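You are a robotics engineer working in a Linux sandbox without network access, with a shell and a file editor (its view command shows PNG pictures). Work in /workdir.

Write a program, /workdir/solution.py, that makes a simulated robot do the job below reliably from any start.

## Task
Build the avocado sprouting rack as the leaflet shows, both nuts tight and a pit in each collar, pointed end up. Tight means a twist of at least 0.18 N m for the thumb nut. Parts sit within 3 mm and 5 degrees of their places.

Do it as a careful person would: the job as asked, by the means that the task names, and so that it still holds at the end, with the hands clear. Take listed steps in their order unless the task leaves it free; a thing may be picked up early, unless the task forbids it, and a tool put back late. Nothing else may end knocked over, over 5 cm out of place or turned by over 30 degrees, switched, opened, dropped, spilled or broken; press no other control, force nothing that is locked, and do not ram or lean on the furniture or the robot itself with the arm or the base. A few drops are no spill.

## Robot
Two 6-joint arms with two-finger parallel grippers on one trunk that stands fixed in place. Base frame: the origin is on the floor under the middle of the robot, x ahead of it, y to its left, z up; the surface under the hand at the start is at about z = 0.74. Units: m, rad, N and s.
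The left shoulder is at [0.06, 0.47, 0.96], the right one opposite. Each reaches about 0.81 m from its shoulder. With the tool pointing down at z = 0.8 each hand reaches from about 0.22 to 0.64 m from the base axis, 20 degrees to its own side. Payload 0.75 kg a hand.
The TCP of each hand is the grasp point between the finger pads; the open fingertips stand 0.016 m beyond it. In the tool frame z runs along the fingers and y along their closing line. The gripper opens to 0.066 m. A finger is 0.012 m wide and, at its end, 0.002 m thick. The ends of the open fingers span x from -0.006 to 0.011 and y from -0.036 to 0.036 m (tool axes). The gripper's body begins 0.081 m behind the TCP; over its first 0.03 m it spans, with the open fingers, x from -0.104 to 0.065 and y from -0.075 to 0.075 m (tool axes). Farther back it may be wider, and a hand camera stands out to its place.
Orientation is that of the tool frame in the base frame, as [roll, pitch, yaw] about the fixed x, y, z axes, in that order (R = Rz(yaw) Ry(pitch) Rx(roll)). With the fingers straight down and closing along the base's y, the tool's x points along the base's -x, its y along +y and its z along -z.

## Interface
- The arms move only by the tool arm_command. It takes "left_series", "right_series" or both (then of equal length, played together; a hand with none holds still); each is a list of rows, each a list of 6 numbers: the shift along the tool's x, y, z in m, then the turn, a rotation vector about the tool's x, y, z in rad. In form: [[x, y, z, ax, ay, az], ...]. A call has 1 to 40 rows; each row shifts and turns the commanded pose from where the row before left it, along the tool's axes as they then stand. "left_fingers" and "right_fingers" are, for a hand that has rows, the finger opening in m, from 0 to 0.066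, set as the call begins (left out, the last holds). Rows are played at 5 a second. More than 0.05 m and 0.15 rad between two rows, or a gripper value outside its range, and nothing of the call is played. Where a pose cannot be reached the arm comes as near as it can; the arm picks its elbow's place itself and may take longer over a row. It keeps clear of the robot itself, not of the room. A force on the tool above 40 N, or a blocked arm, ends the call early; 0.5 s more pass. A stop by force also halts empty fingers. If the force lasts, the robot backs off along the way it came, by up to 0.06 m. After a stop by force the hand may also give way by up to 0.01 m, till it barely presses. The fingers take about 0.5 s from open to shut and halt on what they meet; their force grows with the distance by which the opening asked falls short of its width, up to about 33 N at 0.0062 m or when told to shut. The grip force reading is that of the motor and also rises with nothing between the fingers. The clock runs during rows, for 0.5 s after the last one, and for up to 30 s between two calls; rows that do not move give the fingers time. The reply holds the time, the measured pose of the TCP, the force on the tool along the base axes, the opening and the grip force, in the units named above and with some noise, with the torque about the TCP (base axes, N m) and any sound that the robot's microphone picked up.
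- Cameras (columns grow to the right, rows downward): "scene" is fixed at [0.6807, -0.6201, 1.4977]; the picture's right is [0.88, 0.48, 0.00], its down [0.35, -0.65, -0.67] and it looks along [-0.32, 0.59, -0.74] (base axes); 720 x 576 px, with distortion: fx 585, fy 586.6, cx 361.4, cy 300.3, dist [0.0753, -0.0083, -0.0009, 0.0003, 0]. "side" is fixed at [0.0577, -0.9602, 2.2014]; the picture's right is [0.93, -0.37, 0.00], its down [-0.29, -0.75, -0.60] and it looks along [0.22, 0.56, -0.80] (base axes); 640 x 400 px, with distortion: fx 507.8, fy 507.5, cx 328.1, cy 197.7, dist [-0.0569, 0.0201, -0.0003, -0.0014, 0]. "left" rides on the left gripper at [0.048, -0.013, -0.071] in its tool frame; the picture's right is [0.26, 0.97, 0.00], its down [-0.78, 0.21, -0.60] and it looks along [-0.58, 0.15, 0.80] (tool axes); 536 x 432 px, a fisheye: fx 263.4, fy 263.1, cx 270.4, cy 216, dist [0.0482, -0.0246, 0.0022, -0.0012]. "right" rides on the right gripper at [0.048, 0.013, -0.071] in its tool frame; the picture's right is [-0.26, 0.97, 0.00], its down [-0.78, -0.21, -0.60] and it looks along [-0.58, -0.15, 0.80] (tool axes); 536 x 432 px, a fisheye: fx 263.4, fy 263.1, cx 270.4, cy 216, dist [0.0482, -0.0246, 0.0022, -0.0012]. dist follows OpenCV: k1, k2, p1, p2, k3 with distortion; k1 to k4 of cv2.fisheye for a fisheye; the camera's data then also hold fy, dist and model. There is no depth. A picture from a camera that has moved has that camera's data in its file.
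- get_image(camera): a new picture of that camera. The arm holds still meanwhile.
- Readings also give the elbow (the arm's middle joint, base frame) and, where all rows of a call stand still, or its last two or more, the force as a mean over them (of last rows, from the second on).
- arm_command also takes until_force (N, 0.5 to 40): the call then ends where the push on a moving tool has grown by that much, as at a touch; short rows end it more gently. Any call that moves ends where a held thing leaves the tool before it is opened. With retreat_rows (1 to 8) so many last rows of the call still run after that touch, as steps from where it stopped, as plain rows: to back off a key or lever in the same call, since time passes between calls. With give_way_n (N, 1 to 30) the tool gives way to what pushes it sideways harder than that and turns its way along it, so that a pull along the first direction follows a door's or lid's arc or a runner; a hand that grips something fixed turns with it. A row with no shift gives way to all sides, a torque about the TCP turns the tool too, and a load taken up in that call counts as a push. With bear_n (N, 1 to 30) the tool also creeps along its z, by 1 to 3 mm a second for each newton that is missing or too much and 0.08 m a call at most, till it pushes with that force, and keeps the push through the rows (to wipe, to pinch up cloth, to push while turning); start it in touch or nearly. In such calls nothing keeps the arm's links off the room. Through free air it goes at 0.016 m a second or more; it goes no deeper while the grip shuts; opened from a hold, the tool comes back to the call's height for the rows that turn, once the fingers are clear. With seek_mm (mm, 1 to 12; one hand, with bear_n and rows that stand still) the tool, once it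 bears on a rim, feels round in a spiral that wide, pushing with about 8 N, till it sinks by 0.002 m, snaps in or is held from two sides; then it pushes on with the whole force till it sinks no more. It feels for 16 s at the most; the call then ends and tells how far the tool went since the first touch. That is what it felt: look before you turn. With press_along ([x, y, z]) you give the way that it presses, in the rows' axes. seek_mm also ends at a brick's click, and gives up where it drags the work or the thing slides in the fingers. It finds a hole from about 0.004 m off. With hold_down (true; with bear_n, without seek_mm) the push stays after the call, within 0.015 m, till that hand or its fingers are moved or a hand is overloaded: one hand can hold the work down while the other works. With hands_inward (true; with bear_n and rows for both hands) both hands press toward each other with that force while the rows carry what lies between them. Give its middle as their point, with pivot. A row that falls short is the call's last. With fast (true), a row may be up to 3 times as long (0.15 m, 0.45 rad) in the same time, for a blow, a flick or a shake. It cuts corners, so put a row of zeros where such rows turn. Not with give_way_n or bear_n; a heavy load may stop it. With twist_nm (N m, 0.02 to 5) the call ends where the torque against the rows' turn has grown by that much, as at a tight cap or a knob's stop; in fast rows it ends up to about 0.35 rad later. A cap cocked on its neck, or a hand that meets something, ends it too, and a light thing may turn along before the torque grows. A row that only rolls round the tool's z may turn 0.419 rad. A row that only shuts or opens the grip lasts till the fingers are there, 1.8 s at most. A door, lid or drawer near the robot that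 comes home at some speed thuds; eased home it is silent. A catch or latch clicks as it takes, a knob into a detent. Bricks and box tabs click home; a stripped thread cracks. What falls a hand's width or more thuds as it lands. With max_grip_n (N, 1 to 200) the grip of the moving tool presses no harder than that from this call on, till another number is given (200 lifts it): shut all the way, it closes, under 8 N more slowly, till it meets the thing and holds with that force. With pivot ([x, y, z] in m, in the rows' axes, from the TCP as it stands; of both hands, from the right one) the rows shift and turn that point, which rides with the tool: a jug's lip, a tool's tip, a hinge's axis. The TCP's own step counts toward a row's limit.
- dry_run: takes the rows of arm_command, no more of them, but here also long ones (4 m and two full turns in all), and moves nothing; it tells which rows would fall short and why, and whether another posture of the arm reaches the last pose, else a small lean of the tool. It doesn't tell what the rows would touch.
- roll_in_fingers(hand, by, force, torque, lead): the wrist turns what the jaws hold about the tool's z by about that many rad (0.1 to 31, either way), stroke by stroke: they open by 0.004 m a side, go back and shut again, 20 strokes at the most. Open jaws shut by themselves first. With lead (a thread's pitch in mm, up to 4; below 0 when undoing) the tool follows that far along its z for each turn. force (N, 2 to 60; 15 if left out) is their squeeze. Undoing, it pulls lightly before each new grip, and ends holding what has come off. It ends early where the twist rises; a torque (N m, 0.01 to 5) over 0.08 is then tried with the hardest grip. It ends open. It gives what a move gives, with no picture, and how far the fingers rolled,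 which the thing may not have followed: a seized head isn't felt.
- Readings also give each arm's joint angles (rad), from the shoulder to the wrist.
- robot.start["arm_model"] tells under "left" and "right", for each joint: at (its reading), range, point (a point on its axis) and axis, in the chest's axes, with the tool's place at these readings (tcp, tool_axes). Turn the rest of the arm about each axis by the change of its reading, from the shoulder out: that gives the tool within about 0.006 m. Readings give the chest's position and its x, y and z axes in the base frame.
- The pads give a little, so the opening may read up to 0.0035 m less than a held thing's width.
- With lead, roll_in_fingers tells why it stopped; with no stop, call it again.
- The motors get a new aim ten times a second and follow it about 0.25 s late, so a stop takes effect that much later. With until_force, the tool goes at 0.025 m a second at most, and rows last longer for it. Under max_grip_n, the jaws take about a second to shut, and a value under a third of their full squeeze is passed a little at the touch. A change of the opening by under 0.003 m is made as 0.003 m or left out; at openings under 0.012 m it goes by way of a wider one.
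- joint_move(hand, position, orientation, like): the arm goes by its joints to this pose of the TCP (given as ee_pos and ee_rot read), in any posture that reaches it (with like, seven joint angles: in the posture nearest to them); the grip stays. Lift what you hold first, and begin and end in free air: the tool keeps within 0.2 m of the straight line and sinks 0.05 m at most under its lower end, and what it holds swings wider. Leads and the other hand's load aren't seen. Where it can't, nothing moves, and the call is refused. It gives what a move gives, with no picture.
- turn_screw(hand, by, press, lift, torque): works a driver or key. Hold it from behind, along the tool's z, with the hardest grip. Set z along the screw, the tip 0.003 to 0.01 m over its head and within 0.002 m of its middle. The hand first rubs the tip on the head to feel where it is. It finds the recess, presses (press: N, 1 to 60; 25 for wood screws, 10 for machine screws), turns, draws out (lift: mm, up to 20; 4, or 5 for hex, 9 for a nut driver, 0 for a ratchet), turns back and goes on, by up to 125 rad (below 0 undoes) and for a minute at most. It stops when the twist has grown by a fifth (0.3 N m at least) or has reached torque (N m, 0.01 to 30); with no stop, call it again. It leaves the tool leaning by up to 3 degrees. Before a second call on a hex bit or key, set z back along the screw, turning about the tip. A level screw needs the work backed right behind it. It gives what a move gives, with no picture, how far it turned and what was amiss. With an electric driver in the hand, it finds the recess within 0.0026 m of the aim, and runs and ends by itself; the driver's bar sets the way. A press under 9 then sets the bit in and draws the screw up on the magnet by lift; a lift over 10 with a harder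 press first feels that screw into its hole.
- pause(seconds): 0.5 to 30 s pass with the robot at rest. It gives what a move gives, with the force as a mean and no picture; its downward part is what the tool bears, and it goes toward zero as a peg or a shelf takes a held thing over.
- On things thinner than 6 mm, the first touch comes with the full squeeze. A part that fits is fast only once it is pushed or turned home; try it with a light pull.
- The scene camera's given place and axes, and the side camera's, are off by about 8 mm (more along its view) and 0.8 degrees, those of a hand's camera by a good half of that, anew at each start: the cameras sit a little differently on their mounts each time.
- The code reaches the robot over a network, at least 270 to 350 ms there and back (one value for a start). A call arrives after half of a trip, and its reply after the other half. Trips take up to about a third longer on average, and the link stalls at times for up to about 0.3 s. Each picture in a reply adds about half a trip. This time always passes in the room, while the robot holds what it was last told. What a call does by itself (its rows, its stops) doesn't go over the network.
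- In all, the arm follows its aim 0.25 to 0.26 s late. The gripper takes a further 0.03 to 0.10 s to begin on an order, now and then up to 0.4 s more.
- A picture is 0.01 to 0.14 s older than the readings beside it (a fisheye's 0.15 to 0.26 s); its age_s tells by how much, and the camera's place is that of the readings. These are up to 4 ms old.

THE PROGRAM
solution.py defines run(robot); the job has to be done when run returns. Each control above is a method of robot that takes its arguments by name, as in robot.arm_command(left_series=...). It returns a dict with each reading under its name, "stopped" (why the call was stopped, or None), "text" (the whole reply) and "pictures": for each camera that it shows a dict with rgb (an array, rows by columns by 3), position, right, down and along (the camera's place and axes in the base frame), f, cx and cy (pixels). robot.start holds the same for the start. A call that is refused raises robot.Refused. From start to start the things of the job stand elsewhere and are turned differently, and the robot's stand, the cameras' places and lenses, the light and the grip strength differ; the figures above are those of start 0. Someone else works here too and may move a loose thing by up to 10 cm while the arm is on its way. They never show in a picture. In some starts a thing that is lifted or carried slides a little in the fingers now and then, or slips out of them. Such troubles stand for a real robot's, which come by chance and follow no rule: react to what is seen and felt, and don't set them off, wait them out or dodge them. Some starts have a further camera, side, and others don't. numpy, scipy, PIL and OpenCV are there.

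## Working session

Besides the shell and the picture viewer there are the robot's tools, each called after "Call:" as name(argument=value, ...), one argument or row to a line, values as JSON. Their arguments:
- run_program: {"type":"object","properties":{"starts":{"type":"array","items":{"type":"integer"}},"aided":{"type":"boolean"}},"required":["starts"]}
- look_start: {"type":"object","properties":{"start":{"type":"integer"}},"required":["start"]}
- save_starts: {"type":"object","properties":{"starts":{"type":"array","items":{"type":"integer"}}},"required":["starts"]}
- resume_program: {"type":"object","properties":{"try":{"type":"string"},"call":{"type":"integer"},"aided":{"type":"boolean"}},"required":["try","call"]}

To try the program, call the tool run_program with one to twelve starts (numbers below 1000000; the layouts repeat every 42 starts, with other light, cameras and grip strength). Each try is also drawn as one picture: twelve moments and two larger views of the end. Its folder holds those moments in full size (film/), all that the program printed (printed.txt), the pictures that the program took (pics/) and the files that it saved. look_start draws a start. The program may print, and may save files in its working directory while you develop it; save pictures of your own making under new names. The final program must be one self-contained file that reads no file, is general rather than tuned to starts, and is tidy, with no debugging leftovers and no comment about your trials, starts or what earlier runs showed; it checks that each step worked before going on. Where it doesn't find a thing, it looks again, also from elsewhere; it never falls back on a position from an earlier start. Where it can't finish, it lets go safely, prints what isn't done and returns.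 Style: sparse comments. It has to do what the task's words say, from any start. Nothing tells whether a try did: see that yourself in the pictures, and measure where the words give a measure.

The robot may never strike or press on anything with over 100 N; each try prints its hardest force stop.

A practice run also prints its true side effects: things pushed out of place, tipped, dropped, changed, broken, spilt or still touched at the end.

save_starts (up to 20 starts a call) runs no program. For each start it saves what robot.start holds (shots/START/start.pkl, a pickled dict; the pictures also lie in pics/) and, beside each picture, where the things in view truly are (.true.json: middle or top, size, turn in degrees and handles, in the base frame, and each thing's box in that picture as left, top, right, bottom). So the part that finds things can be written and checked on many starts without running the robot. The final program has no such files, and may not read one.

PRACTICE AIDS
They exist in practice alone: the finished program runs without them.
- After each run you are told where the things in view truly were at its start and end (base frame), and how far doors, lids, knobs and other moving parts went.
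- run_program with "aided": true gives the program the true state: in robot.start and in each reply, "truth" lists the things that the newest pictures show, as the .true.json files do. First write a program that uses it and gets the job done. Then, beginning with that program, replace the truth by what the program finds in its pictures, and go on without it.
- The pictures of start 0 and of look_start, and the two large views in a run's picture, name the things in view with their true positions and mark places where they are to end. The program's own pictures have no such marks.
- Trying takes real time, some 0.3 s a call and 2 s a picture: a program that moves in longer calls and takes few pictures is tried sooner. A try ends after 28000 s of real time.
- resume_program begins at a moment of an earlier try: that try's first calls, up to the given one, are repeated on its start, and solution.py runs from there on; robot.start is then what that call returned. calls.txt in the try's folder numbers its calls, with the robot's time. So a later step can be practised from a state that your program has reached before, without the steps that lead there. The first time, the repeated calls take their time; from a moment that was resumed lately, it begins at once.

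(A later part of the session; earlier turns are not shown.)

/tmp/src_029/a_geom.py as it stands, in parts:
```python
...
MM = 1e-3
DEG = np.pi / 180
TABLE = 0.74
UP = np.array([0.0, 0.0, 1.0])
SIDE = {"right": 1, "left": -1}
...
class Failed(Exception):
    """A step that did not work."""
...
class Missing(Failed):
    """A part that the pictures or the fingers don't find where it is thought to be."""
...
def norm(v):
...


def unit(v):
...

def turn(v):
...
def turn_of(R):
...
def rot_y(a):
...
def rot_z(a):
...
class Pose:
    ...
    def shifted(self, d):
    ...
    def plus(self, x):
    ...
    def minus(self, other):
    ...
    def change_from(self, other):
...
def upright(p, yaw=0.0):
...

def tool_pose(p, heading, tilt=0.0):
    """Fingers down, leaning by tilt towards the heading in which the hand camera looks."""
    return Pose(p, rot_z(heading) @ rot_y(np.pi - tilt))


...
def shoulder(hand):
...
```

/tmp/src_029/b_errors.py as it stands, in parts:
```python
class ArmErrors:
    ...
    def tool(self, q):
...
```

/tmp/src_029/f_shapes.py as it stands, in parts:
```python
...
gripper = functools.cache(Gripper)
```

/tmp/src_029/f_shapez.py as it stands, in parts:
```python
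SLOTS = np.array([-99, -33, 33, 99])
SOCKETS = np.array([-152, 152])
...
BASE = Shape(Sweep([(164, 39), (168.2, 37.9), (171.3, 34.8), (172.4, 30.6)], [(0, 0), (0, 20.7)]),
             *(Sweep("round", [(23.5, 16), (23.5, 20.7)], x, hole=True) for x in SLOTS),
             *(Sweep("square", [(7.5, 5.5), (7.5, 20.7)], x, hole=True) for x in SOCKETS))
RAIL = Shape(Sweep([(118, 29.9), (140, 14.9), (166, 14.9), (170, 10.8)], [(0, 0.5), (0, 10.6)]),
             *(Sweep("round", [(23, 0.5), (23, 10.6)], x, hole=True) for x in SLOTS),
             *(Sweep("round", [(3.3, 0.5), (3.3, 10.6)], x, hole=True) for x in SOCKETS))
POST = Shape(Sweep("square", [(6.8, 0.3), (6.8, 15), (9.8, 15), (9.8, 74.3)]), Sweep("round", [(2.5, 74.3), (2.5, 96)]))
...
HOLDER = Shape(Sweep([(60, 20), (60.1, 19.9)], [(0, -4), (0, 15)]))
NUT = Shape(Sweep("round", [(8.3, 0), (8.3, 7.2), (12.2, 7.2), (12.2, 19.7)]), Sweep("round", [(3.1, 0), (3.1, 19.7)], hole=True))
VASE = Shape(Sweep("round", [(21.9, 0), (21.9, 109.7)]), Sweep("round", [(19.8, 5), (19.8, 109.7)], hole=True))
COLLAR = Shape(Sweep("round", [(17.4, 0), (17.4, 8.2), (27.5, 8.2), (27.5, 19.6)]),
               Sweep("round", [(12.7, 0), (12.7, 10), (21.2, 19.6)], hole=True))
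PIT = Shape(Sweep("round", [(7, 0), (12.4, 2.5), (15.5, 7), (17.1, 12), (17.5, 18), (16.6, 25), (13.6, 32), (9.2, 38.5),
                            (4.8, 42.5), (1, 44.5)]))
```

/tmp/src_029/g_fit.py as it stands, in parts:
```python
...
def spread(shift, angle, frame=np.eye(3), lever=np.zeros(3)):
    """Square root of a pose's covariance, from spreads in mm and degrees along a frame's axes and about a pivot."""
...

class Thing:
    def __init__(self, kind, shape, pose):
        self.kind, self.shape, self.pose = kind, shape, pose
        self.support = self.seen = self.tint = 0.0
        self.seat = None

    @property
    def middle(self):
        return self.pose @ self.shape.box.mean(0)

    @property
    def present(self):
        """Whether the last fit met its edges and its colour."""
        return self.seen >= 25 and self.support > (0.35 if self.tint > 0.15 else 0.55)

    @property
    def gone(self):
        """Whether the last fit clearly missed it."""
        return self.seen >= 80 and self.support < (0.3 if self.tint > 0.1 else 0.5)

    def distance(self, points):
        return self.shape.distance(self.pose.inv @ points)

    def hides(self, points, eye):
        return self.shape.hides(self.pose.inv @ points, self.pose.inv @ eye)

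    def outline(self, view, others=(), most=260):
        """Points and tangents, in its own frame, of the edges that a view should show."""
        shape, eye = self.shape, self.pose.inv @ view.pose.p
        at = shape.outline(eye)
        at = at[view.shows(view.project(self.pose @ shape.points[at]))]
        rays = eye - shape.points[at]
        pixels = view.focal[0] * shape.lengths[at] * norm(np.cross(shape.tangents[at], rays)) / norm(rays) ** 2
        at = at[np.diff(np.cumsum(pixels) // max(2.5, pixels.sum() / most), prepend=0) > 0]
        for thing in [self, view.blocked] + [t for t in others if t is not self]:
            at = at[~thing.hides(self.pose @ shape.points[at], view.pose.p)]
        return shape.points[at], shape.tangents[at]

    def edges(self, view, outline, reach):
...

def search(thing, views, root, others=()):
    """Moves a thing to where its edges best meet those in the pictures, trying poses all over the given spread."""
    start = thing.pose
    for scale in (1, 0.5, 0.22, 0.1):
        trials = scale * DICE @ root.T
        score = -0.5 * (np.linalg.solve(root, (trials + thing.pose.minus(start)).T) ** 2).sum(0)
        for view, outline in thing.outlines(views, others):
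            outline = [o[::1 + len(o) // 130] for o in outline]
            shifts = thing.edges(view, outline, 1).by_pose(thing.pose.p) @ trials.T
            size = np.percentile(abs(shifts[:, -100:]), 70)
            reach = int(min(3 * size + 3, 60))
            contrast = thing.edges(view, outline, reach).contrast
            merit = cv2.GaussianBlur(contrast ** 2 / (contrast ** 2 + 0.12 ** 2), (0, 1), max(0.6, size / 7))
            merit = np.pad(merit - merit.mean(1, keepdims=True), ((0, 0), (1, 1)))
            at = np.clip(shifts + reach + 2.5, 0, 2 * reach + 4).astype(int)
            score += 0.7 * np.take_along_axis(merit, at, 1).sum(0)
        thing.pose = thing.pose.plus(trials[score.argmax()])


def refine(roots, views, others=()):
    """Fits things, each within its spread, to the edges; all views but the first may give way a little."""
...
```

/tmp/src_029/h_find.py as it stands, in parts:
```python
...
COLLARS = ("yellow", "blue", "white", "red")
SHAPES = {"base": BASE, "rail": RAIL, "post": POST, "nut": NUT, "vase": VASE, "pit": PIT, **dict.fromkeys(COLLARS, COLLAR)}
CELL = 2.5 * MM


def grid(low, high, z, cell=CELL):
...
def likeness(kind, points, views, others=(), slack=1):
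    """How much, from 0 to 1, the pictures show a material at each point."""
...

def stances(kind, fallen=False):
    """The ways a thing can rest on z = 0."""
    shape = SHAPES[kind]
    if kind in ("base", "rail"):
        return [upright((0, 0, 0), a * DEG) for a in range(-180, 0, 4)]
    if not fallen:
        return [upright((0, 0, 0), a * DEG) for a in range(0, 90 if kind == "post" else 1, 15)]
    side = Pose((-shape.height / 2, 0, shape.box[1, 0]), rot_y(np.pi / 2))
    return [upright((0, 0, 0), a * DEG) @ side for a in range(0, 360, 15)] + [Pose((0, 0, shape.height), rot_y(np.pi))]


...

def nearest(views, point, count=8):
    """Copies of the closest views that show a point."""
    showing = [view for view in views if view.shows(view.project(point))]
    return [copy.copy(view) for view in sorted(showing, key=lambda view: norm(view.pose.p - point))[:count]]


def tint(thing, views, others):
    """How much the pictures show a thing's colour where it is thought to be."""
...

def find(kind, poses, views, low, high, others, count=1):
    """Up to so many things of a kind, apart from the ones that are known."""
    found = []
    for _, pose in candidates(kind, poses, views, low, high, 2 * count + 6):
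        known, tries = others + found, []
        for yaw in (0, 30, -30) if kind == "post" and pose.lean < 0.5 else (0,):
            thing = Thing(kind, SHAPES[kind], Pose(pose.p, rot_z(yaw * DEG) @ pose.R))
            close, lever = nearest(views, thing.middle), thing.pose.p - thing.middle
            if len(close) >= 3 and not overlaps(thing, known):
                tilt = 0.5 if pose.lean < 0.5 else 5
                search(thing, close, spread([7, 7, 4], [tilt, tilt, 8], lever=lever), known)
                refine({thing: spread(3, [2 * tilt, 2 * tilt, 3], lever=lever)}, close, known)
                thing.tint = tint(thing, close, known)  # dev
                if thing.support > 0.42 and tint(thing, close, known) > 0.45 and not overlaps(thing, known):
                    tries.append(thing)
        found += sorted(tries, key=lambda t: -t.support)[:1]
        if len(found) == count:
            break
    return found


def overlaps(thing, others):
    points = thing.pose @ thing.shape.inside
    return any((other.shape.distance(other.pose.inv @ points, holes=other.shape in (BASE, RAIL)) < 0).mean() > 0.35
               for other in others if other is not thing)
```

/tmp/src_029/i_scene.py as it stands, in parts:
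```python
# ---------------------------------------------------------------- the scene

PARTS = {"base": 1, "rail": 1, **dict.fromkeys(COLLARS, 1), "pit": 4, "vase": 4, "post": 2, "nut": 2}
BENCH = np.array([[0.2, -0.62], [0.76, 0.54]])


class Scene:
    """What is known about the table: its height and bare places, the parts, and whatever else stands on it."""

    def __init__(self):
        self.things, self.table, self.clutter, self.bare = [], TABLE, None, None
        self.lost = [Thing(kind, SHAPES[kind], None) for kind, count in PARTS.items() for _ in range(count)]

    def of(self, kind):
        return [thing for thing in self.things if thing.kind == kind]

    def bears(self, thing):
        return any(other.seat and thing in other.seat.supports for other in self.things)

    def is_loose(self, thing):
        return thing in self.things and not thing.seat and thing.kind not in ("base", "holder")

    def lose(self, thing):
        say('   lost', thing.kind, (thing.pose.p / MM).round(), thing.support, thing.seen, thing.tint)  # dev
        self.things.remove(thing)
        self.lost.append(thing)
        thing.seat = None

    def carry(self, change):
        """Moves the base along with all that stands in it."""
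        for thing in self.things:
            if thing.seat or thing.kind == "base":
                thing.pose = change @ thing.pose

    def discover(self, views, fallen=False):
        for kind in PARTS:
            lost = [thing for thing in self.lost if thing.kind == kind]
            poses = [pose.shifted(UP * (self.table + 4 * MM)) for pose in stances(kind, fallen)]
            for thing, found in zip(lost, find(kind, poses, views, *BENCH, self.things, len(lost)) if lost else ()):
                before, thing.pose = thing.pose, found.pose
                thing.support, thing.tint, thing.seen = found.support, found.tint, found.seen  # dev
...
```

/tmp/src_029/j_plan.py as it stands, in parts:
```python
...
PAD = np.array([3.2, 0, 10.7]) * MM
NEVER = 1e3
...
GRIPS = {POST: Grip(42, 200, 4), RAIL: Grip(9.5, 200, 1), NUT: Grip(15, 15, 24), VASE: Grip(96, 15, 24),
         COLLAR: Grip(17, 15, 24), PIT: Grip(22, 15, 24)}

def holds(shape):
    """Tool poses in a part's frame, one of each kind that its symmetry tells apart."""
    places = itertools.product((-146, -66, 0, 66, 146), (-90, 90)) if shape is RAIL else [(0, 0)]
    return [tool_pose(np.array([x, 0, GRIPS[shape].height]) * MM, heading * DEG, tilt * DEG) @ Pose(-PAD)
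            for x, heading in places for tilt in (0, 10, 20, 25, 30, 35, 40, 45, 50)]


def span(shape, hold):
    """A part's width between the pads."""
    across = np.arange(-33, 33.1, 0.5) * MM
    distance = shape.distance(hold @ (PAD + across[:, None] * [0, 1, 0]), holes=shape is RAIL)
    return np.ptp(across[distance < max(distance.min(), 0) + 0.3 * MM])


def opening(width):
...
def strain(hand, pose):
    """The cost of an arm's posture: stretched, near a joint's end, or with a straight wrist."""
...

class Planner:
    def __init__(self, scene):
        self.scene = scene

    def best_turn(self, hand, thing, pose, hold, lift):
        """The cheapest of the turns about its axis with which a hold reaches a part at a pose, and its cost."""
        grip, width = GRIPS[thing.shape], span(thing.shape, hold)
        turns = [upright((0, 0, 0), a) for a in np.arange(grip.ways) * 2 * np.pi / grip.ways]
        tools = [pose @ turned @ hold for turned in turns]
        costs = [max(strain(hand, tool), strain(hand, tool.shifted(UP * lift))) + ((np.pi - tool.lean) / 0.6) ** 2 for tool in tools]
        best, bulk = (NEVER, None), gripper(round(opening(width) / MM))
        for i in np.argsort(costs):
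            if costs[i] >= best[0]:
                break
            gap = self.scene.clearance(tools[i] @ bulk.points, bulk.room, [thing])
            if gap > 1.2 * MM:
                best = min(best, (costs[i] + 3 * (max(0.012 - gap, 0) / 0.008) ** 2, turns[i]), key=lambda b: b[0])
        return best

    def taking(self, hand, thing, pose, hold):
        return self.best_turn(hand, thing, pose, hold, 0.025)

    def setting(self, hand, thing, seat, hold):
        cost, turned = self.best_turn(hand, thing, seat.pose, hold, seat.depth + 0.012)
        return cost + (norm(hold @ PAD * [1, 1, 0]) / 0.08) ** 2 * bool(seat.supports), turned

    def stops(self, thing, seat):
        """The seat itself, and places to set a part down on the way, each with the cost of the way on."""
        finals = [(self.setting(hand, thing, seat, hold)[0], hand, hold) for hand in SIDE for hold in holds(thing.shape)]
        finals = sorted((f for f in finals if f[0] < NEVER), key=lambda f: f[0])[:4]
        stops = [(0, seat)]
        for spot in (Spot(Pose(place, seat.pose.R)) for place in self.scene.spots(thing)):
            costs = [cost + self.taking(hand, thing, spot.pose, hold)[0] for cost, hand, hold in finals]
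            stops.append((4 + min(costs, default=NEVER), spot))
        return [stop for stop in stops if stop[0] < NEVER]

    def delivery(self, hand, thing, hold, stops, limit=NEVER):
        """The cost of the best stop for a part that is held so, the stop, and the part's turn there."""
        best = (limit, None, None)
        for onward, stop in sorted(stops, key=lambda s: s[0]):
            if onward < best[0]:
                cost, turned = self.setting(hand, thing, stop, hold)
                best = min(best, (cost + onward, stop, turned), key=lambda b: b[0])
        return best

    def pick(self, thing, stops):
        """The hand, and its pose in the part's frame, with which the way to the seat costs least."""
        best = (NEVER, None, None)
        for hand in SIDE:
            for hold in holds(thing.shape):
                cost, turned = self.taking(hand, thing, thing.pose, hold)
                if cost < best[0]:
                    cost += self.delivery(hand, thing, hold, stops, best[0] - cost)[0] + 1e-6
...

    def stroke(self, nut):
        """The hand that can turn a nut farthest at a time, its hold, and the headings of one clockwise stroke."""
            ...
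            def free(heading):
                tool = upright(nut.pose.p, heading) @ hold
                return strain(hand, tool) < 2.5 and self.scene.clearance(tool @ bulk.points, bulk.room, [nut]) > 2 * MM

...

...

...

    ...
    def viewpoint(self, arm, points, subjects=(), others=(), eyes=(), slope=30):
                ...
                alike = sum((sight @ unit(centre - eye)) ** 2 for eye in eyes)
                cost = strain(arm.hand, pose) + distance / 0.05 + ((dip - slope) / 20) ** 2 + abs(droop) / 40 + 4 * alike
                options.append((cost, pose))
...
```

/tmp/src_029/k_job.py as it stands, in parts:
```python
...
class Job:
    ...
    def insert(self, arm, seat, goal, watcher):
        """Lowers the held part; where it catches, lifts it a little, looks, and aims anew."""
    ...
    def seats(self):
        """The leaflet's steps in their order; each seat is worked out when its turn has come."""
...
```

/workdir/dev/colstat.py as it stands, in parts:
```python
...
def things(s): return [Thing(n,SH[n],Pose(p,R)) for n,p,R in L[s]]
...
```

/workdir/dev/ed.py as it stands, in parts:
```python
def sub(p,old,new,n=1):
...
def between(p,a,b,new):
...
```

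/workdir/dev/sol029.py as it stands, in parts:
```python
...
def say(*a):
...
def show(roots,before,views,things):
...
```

```bash
cd /workdir && python3 - <<'E'
import sys;sys.path.insert(0,'dev')
from ed import *
p='src/a_geom.py'
sub(p,'''def tool_pose(p, heading''','''def spun(pose, angle, about):
    return upright(about, angle) @ pose.shifted(-about)


def tool_pose(p, heading''')

p='src/g_fit.py'
between(p,'class Thing:','    def distance(','''class Thing:
    """A shape at a pose, with the number of edge points that its last fit saw, the share it met, and its colour's."""

    DETAIL = 130

    def __init__(self, kind, shape, pose):
        self.kind, self.shape, self.pose = kind, shape, pose
        self.support = self.seen = self.tint = 0.0
        self.seat = None

    @property
    def middle(self):
        return self.pose @ self.shape.box.mean(0)

    @property
    def hull(self):
        return self.pose @ self.shape.hull

    @property
    def merit(self):
        return self.support + 0.3 * min(self.tint, 0.6)

    @property
    def present(self):
        return self.seen >= 25 and self.support > 0.35 and self.merit > 0.5

    @property
    def gone(self):
        return self.seen >= 80 and self.merit < 0.42

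''')
sub(p,'''def search(thing''','''class Sketch(Thing):
    """The edges that one view should show of several things, to be fitted as a whole about a pivot."""

    DETAIL = 300

    def __init__(self, things, pivot, view, others):
        super().__init__("sketch", None, Pose(pivot))
        lines = [(thing.pose, *thing.outline(view, others)) for thing in things]
        self.points = np.vstack([pose @ points - pivot for pose, points, _ in lines])
        self.tangents = np.vstack([tangents @ pose.R.T for pose, _, tangents in lines])

    def outline(self, view, others=()):
        return self.points, self.tangents


def search(thing''')
sub(p,"len(o) // 130]","len(o) // thing.DETAIL]")

p='src/h_find.py'
between(p,'def stances(','def nearest(','''def resting(shape, R, place):
    """The pose of a shape that is turned so and lies on a place."""
    middle = R @ shape.box.mean(0)
    return Pose(place - np.r_[middle[:2], (shape.points @ R[2]).min()], R)


def on_side(step):
    return [rot_z(a * DEG) @ rot_y(np.pi / 2) for a in range(0, 360, step)]


def stances(shape, fallen):
    """The ways a shape can rest, each in all its turns."""
    if shape in (BASE, RAIL):
        return [[rot_z(a * DEG) for a in range(-180, 0, 4)]]
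    ways = [[rot_z(a * DEG) for a in range(0, 90 if shape is POST else 1, 15)], on_side(15), [rot_y(np.pi)]]
    return ways[:1 if not fallen else 2 if shape in (POST, PIT) else 3]


def candidates(kind, turns, height, maps):
    """Yields the poses at which a thing's colour fills its shape and ends there, the best first."""
    shape, scores = SHAPES[kind], []
    poses = [resting(shape, R, UP * height) for R in turns]
    for pose in poses:
        corners = pose @ shape.hull
        size, radius = np.ptp(corners[:, 2]), (abs(corners[:, :2]).max(0) // CELL + 6) * CELL
        score, levels = 1, (0.8,) if size < 0.03 else (0.3, 0.7) if size < 0.1 else (0.08, 0.5, 0.92)
        for z in (round(height + share * size, 3) for share in levels):
            distance = shape.distance(pose.inv @ grid(-radius, radius + CELL / 2, z), holes=shape is not VASE)
            inside, around = distance < 0, (distance > 3 * MM) & (distance < 12 * MM)
            match = cv2.filter2D(maps(z), -1, inside / inside.sum() - around / around.sum(), borderType=cv2.BORDER_CONSTANT)
            score = score * np.maximum(match, 0) ** (1 / len(levels))
        scores.append(score)
    best, which, places = np.max(scores, 0), np.argmax(scores, 0), grid(*BENCH, 0)
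    while best.max() > 0.04:
        at = np.unravel_index(best.argmax(), best.shape)
        yield poses[which[at]].shifted(places[at])
        best[norm(places - places[at]) < max(0.018, shape.box[1, 1])] = 0


''')
between(p,'def find(',None,'''def overlaps(thing, others):
    points = thing.pose @ thing.shape.inside
    return any((other.shape.distance(other.pose.inv @ points, holes=other.shape is not VASE) < 0).mean() > 0.35
               for other in others if other is not thing)


def verify(guess, tilt, views, others):
    """Fits of a guessed thing, also turned in the ways that its colour does not tell apart."""
    lying, fits = 0.5 < guess.pose.lean < 2.6, []
    for yaw in (0, 180) if lying else (0, 30, -30) if guess.shape is POST else (0,):
        thing = Thing(guess.kind, guess.shape, spun(guess.pose, yaw * DEG, guess.middle))
        close, lever = nearest(views, thing.middle), thing.pose.p - thing.middle
        if len(close) >= 3:
            angle = 8 if lying else tilt
            search(thing, close, spread([7, 7, 4], [angle, angle, 8], lever=lever), others)
            refine({thing: spread(3, [2 * angle, 2 * angle, 3], lever=lever)}, close, others)
            thing.tint = tint(thing, close, others)
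            fits.append(thing)
    return fits


def find(kind, count, heights, fallen, views, others):
    """Fits of things of a kind at the places, apart from the known ones, that look most like them."""
    maps = functools.cache(lambda z: likeness(kind, grid(*BENCH, z), views, slack=SLACK))
    fits = []
    for turns, height in itertools.product(stances(SHAPES[kind], fallen), heights):
        guesses = (Thing(kind, SHAPES[kind], pose) for pose in candidates(kind, turns, height, maps))
        for guess in itertools.islice((guess for guess in guesses if not overlaps(guess, others)), count):
            fits += verify(guess, 0.5, views, others)
    return fits


''')
sub(p,'CELL = 2.5 * MM\n','BENCH = np.array([[0.2, -0.62], [0.76, 0.54]])\nCELL = 2.5 * MM\nSLACK = 2\n')

open('src/i_scene.py','w').write('''# ---------------------------------------------------------------- the scene

PARTS = {"base": 1, "rail": 1, **dict.fromkeys(COLLARS, 1), "pit": 4, "vase": 4, "post": 2, "nut": 2}
SURE, FAIR = 0.68, 0.56

# In mm and degrees: how deep a part goes in, how true it is aimed, its play, and how far off it may be found to sit.
Fit = collections.namedtuple("Fit", "depth aim play off lean")
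FITS = {POST: Fit(15, 0.7, 0.8, 4.5, 4), RAIL: Fit(21, 0.8, 0.8, 4.5, 4), NUT: Fit(4, 0.7, 1, 4.5, 15),
        VASE: Fit(77, 0.9, 0.6, 3.2, 4), COLLAR: Fit(8, 1, 1.5, 3, 4), PIT: Fit(2, 0.6, 1, 3, 4)}


class Seat:
    """Where a part goes in the rack, as a point (in mm) of each part that bears it."""

    def __init__(self, kind, anchors, thing=None):
        self.kind, self.anchors, self.thing = kind, anchors, thing
        self.fit = FITS.get(SHAPES[kind])
        self.tries, self.run, self.tight = 0, 0.0, False

    @property
    def supports(self):
        return [seat.thing for seat in self.anchors]

    @property
    def foot(self):
        return next(iter(self.anchors)).foot if self.anchors else self.thing

    @property
    def pose(self):
        points = [seat.thing.pose @ (np.array(point) * MM) for seat, point in self.anchors.items()]
        along = self.foot.pose.R.T @ (points[-1] - points[0])
        yaw = np.arctan2(along[1], along[0]) if norm(along) > 0.1 else 0
        return Pose(np.mean(points, 0) - UP * self.run, self.foot.pose.R @ rot_z(yaw))

    @property
    def done(self):
        return self.thing is not None and (self.tight or self.kind != "nut")

    def holds(self, thing):
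        off, leeway = (self.pose.inv @ thing.middle - thing.shape.box.mean(0)) / MM, 1 + 0.1 * max(self.tries - 2, 0)
        return max(norm(off[:2]), abs(off[2])) < self.fit.off * leeway and (self.pose.inv @ thing.pose).lean < self.fit.lean * leeway * DEG

    def take(self, thing):
        self.thing, thing.seat = thing, self
        if thing.shape is not PIT:
            thing.pose = Pose([*thing.middle[:2], self.pose.p[2]], self.pose.R)

    def clear(self):
        self.thing.seat = self.thing = None


class Spot:
    """A place on the table where a part waits for the other hand, or for a better hold."""

    supports, fit = (), Fit(0, 3, 0, 0, 0)

    def __init__(self, pose):
        self.pose = pose


def leaflet(base):
    """The rack's seats in the order of the leaflet's steps."""
    foot = Seat("base", {}, base)
    posts = [Seat("post", {foot: (x, 0, 7.3)}) for x in SOCKETS]
    rail = Seat("rail", {post: (0, 0, 75.6) for post in posts})
    nuts = [Seat("nut", {post: (0, 0, 93.1)}) for post in posts]
    vases = [Seat("vase", {foot: (x, 0, 16.7), rail: (x, 0, -66.2)}) for x in SLOTS]
    collars = [Seat(colour, {vase: (0, 0, 102.9)}) for colour, vase in zip(COLLARS, vases)]
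    pits = [Seat("pit", {collars[i]: (0, 0, 8.5)}) for i in (1, 2, 0, 3)]
    return [*posts, rail, *nuts, *vases, *collars, *pits]


def standing(thing, scale=1):
    """How far a thing that stands still may be from where it is thought to be."""
    if thing.shape is BASE:
        return spread(0.02, 0.005)
    if thing.seat:
        play, top = thing.seat.fit.play, UP * thing.shape.height
        return spread([play, play, 0.2], [0.02, 0.02, 0.3]) if thing.shape is RAIL else spread([play, play, 0.2], [0.3, 0.3, 1.5], lever=-top)
    tilt, yaw = (0.1, 0.8) if thing.shape is RAIL else (0.3, 1.5)
    return spread([2.5 * scale, 2.5 * scale, 0.7], [tilt, tilt, yaw * scale], lever=thing.pose.p - thing.middle)


def let_go(thing):
    """How far a thing may be from where it was set down."""
    return spread([1.5, 1.5, 2], 3, lever=thing.pose.p - thing.middle)


class Scene:
    """What is known about the table: its height and bare places, the parts, and whatever else stands on it."""

    def __init__(self):
        self.things, self.table, self.clutter, self.bare = [], TABLE, None, None
        self.lost = [Thing(kind, SHAPES[kind], None) for kind, count in PARTS.items() for _ in range(count)]
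        self.base, self.home, self.up = self.lost[0], None, UP

    @property
    def rack(self):
        return [self.base] + [thing for thing in self.things if thing.seat]

    def of(self, kind):
        return [thing for thing in self.things if thing.kind == kind]

    def bears(self, thing):
        return any(other.seat and thing in other.seat.supports for other in self.things)

    def lose(self, thing):
        say('   lost', thing.kind, (thing.pose.p / MM).round(), round(thing.support, 2), thing.seen, round(thing.tint, 2))  # dev
        if thing.seat:
            thing.seat.clear()
        if thing in self.things:
            self.things.remove(thing)
            self.lost.append(thing)

    def carry(self, change):
        for thing in self.rack:
            thing.pose = change @ thing.pose

    def rebase(self, pose):
        """Puts the base, with all that stands in it, flat on the table at a new place."""
        self.home = Pose(pose.p, turn(np.cross(UP, self.up)) @ rot_z(pose.yaw))
        self.carry(self.home.change_from(self.base.pose))

    def discover(self, views, least, kinds=PARTS):
        """Finds lost things; the farther from where one was last, the better it has to fit."""
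        def merit(thing, fit):
            return fit.merit - (0.6 * min(norm(fit.middle - thing.middle), 0.2) if thing.pose else 0)

        fallen = self.bare is not None
        for kind in kinds:
            lost = [thing for thing in self.lost if thing.kind == kind]
            if not lost:
                continue
            heights = self.table + np.array([4, 21])[:1 + (fallen and kind != "base")] * MM
            fits = find(kind, len(lost) + 3, heights, fallen, views, self.things)
            fits += [fit for thing in lost if thing.pose for fit in verify(thing, 0.5 if thing.shape in (BASE, RAIL) else 4, views, self.things)]
            fits = [fit for fit in fits if fit.tint > 0.15 and fit.hull[:, 2].min() > self.table - 0.008]
            for thing, fit in sorted(itertools.product(lost, fits), key=lambda pair: -merit(*pair)):
                if thing in self.lost and merit(thing, fit) > least and not overlaps(fit, self.things):
                    if fallen: say('   found', kind, (fit.pose.p / MM).round(), round(fit.pose.lean / DEG), round(fit.support, 2), round(fit.tint, 2), sorted((round(merit(thing, f), 2) for f in fits), reverse=True)[:6])  # dev
                    thing.support, thing.tint, thing.seen = fit.support, fit.tint, fit.seen  # dev
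                    if thing is self.base and fallen:
                        self.rebase(fit.pose)
                    else:
                        thing.pose = fit.pose
                    self.lost.remove(thing)
                    self.things.append(thing)

    def map(self, views, landmarks):
        """Takes the table's height and slope from the parts, and notes what else stands on it."""
        rows = [np.array([t.pose.p for t in self.things if t.shape is shape]).reshape(-1, 3) for shape in (COLLAR, PIT)]
        x, _, z = np.vstack([row - row.sum(0) / max(len(row), 1) for row in rows]).T
        self.up = unit(np.cross([1, 0, x @ z / (x @ x + 0.01)], self.base.pose.R[:, 0]))
        self.up, self.table = self.up * np.sign(self.up[2]), self.base.pose.p[2] - 0.3 * MM
        self.rebase(self.base.pose)
        for a, b in itertools.combinations([post.pose.p for post in self.of("post")], 2):
            if abs(norm(b - a) - 0.08) < 4 * MM and min(a[2], b[2]) > self.table + 6 * MM:
                self.things.append(Thing("holder", HOLDER, upright((a + b) / 2, np.arctan2(*(b - a)[1::-1]))))
        apart = np.min([t.shape.distance(t.pose.inv @ landmarks, holes=False) for t in self.things], 0) > 0.015
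        high = landmarks[apart & (landmarks[:, 2] > self.table + 0.025) & (landmarks[:, 0] > 0.35)]
        self.clutter = KDTree(high[KDTree(high).query(high, 4)[0][:, -1] < 0.04])
        bare = cv2.blur(likeness("table", grid(*BENCH, self.table), views), (3, 3)) > 0.35
        self.bare = cv2.distanceTransform(np.pad(np.uint8(bare), 1), cv2.DIST_L2, 5)[1:-1, 1:-1] * CELL

    def align(self, views, pivot):
        """Shifts the rack to where the first view shows it, and the other views till they agree."""
        for view in views:
            first = view is views[0]
            rack = Sketch([thing for thing in self.rack if thing.shape is not VASE], pivot, view, self.things)
            root = spread([2.5, 2.5, 1.5], [0.02, 0.02, 0.5]) if first else spread(3, 0.4)
            if first:
                rack.pose = self.home.change_from(self.base.pose) @ rack.pose
            search(rack, [view], root)
            refine({rack: root}, [view])
            change = rack.pose.change_from(Pose(pivot))
            say(f'      align {rack.support:.2f}/{rack.seen}', ((change @ pivot - pivot) / MM).round(1), (turn_of(change.R) / DEG).round(1), ((self.base.pose.p - self.home.p) / MM).round(1))  # dev
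            if rack.seen >= 40 and rack.support > 0.42:
                if first:
                    self.carry(change)
                    self.home = self.home.plus(0.2 * self.base.pose.minus(self.home))
                else:
                    view.pose = change.inv @ view.pose

    def fit(self, roots, views):
        """Updates those of the things that the pictures show; seated ones are sought round their seats."""
        before, views = {thing: thing.pose for thing in roots}, [copy.copy(view) for view in views]
        for thing, root in roots.items():
            if thing.seat:
                thing.pose = thing.seat.pose
            search(thing, views, root, self.things)
        refine(roots, views, self.things)
        for thing in roots:
            thing.tint = tint(thing, views, self.things)
        show(roots, before, views, self.things)  # dev
        for thing in roots:
            if not thing.present or thing is self.base:
                thing.pose = before[thing]

    def locate(self, thing, roots, views, supports=()):
        """Fits a thing and what bears it, over ever wider spreads till the fit is good; False where it is not there."""
        if supports or thing in self.rack:
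            views = [copy.copy(view) for view in views]
            self.align(views, thing.middle)
        start, best = thing.pose, (0, None)
        for root in roots:
            thing.pose = start
            self.fit({**{support: standing(support) for support in supports}, thing: root}, views)
            if thing.present and thing.support > best[0] + 0.04:
                best = thing.support, thing.pose, thing.seen, thing.tint
            if best[0] > 0.56:
                break
        if best[1]:
            thing.support, thing.pose, thing.seen, thing.tint = best
        return bool(best[1])

    def review(self, things, views):
        """Takes things for lost that pictures ought to show and don't, and for loose where they sit askew."""
        for thing in things:
            close, seat = [view for view in nearest(views, thing.middle, 4) if norm(view.pose.p - thing.middle) < 0.35], thing.seat
            if len(close) >= 2:
                found = self.locate(thing, [let_go(thing) if seat else standing(thing)], close, seat.supports if seat else ())
                if seat: report('  review', thing, seat)  # dev
                if thing.gone:
                    self.lose(thing)
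                elif seat and found and seat.holds(thing):
                    seat.take(thing)
                elif seat and found and thing.shape is not NUT:
                    seat.clear()

    def clearance(self, points, room=0, without=(), also=()):
        """The least distance, up to 4 cm, from points to anything, lost things at their last places included."""
        gap = np.minimum(points[:, 2] - self.table, 0.04)
        if self.clutter is not None:
            gap = np.minimum(gap, self.clutter.query(points, distance_upper_bound=0.06)[0] - 0.015)
        for thing in [t for t in self.things + self.lost if t.pose and t not in without] + list(also):
            local = thing.pose.inv @ points
            near = (abs(local - np.clip(local, *thing.shape.box)) < 0.04).all(1)
            if near.any():
                gap[near] = np.minimum(gap[near], thing.shape.distance(local[near]))
        return (gap - room).min()

    def spots(self, thing, R, count):
        """Bare places for a thing that is turned so, as close as can be to both shoulders."""
        def free(place):
            foot = (outline + place) * [1, 1, 0] + UP * (self.table + 0.01)
            cells = np.clip((foot[:, :2] - BENCH[0]) / CELL + 0.5, 0, np.array(self.bare.shape) - 1).astype(int)
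            return self.bare[tuple(cells.T)].min() > 0.018 and all(t.distance(foot).min() > 0.025 for t in self.things if t is not thing)

        outline, places = resting(thing.shape, R, 0 * UP) @ thing.shape.hull, grid(*BENCH, self.table)[::3, ::3][self.bare[::3, ::3] > 0.028]
        far = np.max([norm(places - shoulder(hand)) for hand in SIDE], 0)
        found = []
        for place in places[np.argsort(np.maximum(far, 0.6) + 0.2 * abs(places[:, 0] - 0.35) + 0.1 * abs(places[:, 1]))]:
            if len(found) < count and all(norm(place - other) > 0.04 for other in found) and free(place):
                found.append(place)
        return [Spot(resting(thing.shape, R, place)) for place in found]


''')

p='src/j_plan.py'
between(p,'def holds(','def span(','''def holds(shape, more=False):
    """Tool poses in a part's frame, one of each kind that its symmetry tells apart; more serve in tight places or after a fall."""
    height, tilts = GRIPS[shape].height * MM, (0, 10, 20, 25, 30, 35, 40, 45, 50)
    if shape is RAIL:
        places = itertools.product((-146, -66, 0, 66, 146), (-90, 90), np.arange(0, 51, 2.5) if more else tilts)
        return [tool_pose([x * MM, 0, height], heading * DEG, tilt * DEG) @ Pose(-PAD) for x, heading, tilt in places]
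    ways = [(height, tilt) for tilt in tilts]
    if more:
        ways += [(shape.inside[:, 2].mean(), s * tilt) for s in (1, -1) for tilt in (15, 30, 40, 45, 50, 70, 90, 110, 130, 135, 140, 165)]
    return [tool_pose(UP * z, 0, tilt * DEG) @ Pose(-PAD) for z, tilt in ways]


''')
between(p,'class Planner:','    def stroke(','''class Planner:
    def __init__(self, scene):
        self.scene, self.tried = scene, []

    def effort(self, hand, pose):
        """The cost of a pose: its strain, and its likeness to poses that ended in trouble."""
        likenesses = (np.exp(-(norm(pose.p - t.p) / 0.06) ** 2 - (3 - (pose.R * t.R).sum()) / 0.1) for t in self.tried)
        return strain(hand, pose) + sum(likenesses)

    def best_turn(self, hand, thing, pose, hold, lift):
        """The cheapest of the turns about its axis with which a hold reaches a part at a pose, and its cost."""
        turns = [upright((0, 0, 0), a) for a in np.linspace(0, 2 * np.pi, GRIPS[thing.shape].ways, endpoint=False)]
        tools = [pose @ turned @ hold for turned in turns]
        costs = [max(self.effort(hand, tool), strain(hand, tool.shifted(UP * lift))) + ((np.pi - tool.lean) / 0.6) ** 2
                 + (tool.R[2, 1] / 0.15) ** 2 if tool.lean > 2.1 else NEVER for tool in tools]
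        best = (NEVER, None)
        for i in np.argsort(costs):
            if costs[i] >= min(best[0], 20):
                break
            bulk = gripper(round(opening(span(thing.shape, hold)) / MM))
            gap = self.scene.clearance(tools[i] @ bulk.points, bulk.room, [thing])
            if gap > 1.2 * MM:
                best = min(best, (costs[i] + 3 * (max(0.012 - gap, 0) / 0.008) ** 2, turns[i]), key=lambda b: b[0])
        return best

    def delivery(self, hand, thing, hold, stops):
        """The cost of the best stop for a part that is held so, the stop, and the part's turn there."""
        best = (NEVER, None, None)
        for onward, stop in sorted(stops, key=lambda s: s[0]):
            if onward < best[0]:
                cost, turned = self.best_turn(hand, thing, stop.pose, hold, stop.fit.depth * MM + 0.012)
                lopsided = (norm(hold @ PAD * [1, 1, 0]) / 0.08) ** 2 * bool(stop.supports)
                best = min(best, (cost + lopsided + onward, stop, turned), key=lambda b: b[0])
        return best

    def ways(self, thing, stops, more):
        """Each hand and hold with the cost of the way on, the cheapest first."""
        ways = [(self.delivery(hand, thing, hold, stops)[0], hand, hold) for hand in SIDE for hold in holds(thing.shape, more)]
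        return sorted(ways, key=lambda way: way[0])

    def pick(self, thing, pose, ways):
        """The cost of the best way from a pose on, its hand, and the hand's pose in the part's frame."""
        best = (NEVER, None, None)
        for onward, hand, hold in ways:
            if onward < best[0]:
                cost, turned = self.best_turn(hand, thing, pose, hold, 0.025)
                best = min(best, (cost + onward, hand, turned and turned @ hold), key=lambda b: b[0])
        return best

    def stops(self, thing, seat, more):
        """The seat, and places to stand a part or to lay it down on the way, each with the cost of the way on."""
        stops = [(0, seat)]
        stages = [([seat.pose.R], 4, more and thing.shape is RAIL)] + [(on_side(30), 2, True)] * (more and thing.shape is not RAIL)
        for turns, count, odd in stages:
            ways = self.ways(thing, stops, odd)
            spots = [spot for R in turns for spot in self.scene.spots(thing, R, count)]
            stops += [stop for stop in ((4 + self.pick(thing, spot.pose, ways)[0], spot) for spot in spots) if stop[0] < NEVER]
        return stops

    def plan(self, things, seat):
        """Which of some parts to take to a seat, the hand and its hold, and the stops on the way."""
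        for more, thing in itertools.product((False, True), sorted(things, key=lambda t: norm(t.pose.p - seat.pose.p))):
            if more or thing.pose.lean < 0.35:
                stops = self.stops(thing, seat, more)
                cost, hand, hold = self.pick(thing, thing.pose, self.ways(thing, stops, more))
                if hand:
                    say(f'pick {thing.kind} by {hand} cost {cost:.1f} tilt {180 - hold.lean / DEG:.0f} heading {(thing.pose @ hold).yaw / DEG % 360 - 180:.0f} lean {thing.pose.lean / DEG:.0f}')  # dev
                    return thing, hand, hold, stops
        raise Missing(things[0]) if things else Failed(f"no {seat.kind} is to be found")

''')
sub(p,"return strain(hand, tool) < 2.5 and","return strain(hand, tool) < 2.5 and")
sub(p,"cost = strain(arm.hand, pose) + distance","cost = self.effort(arm.hand, pose) + distance")
E
grep -n "def stroke" -A18 src/j_plan.py | head -5
```

```text
127:    def stroke(self, nut):
128-        """The hand that can turn a nut farthest at a time, its hold, and the headings of one clockwise stroke."""
129-        best, bulk = (0, None), gripper(round(NUT_OPENING / MM))
130-        for hand, hold in itertools.product(SIDE, holds(NUT)):
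131-            def free(heading):
```

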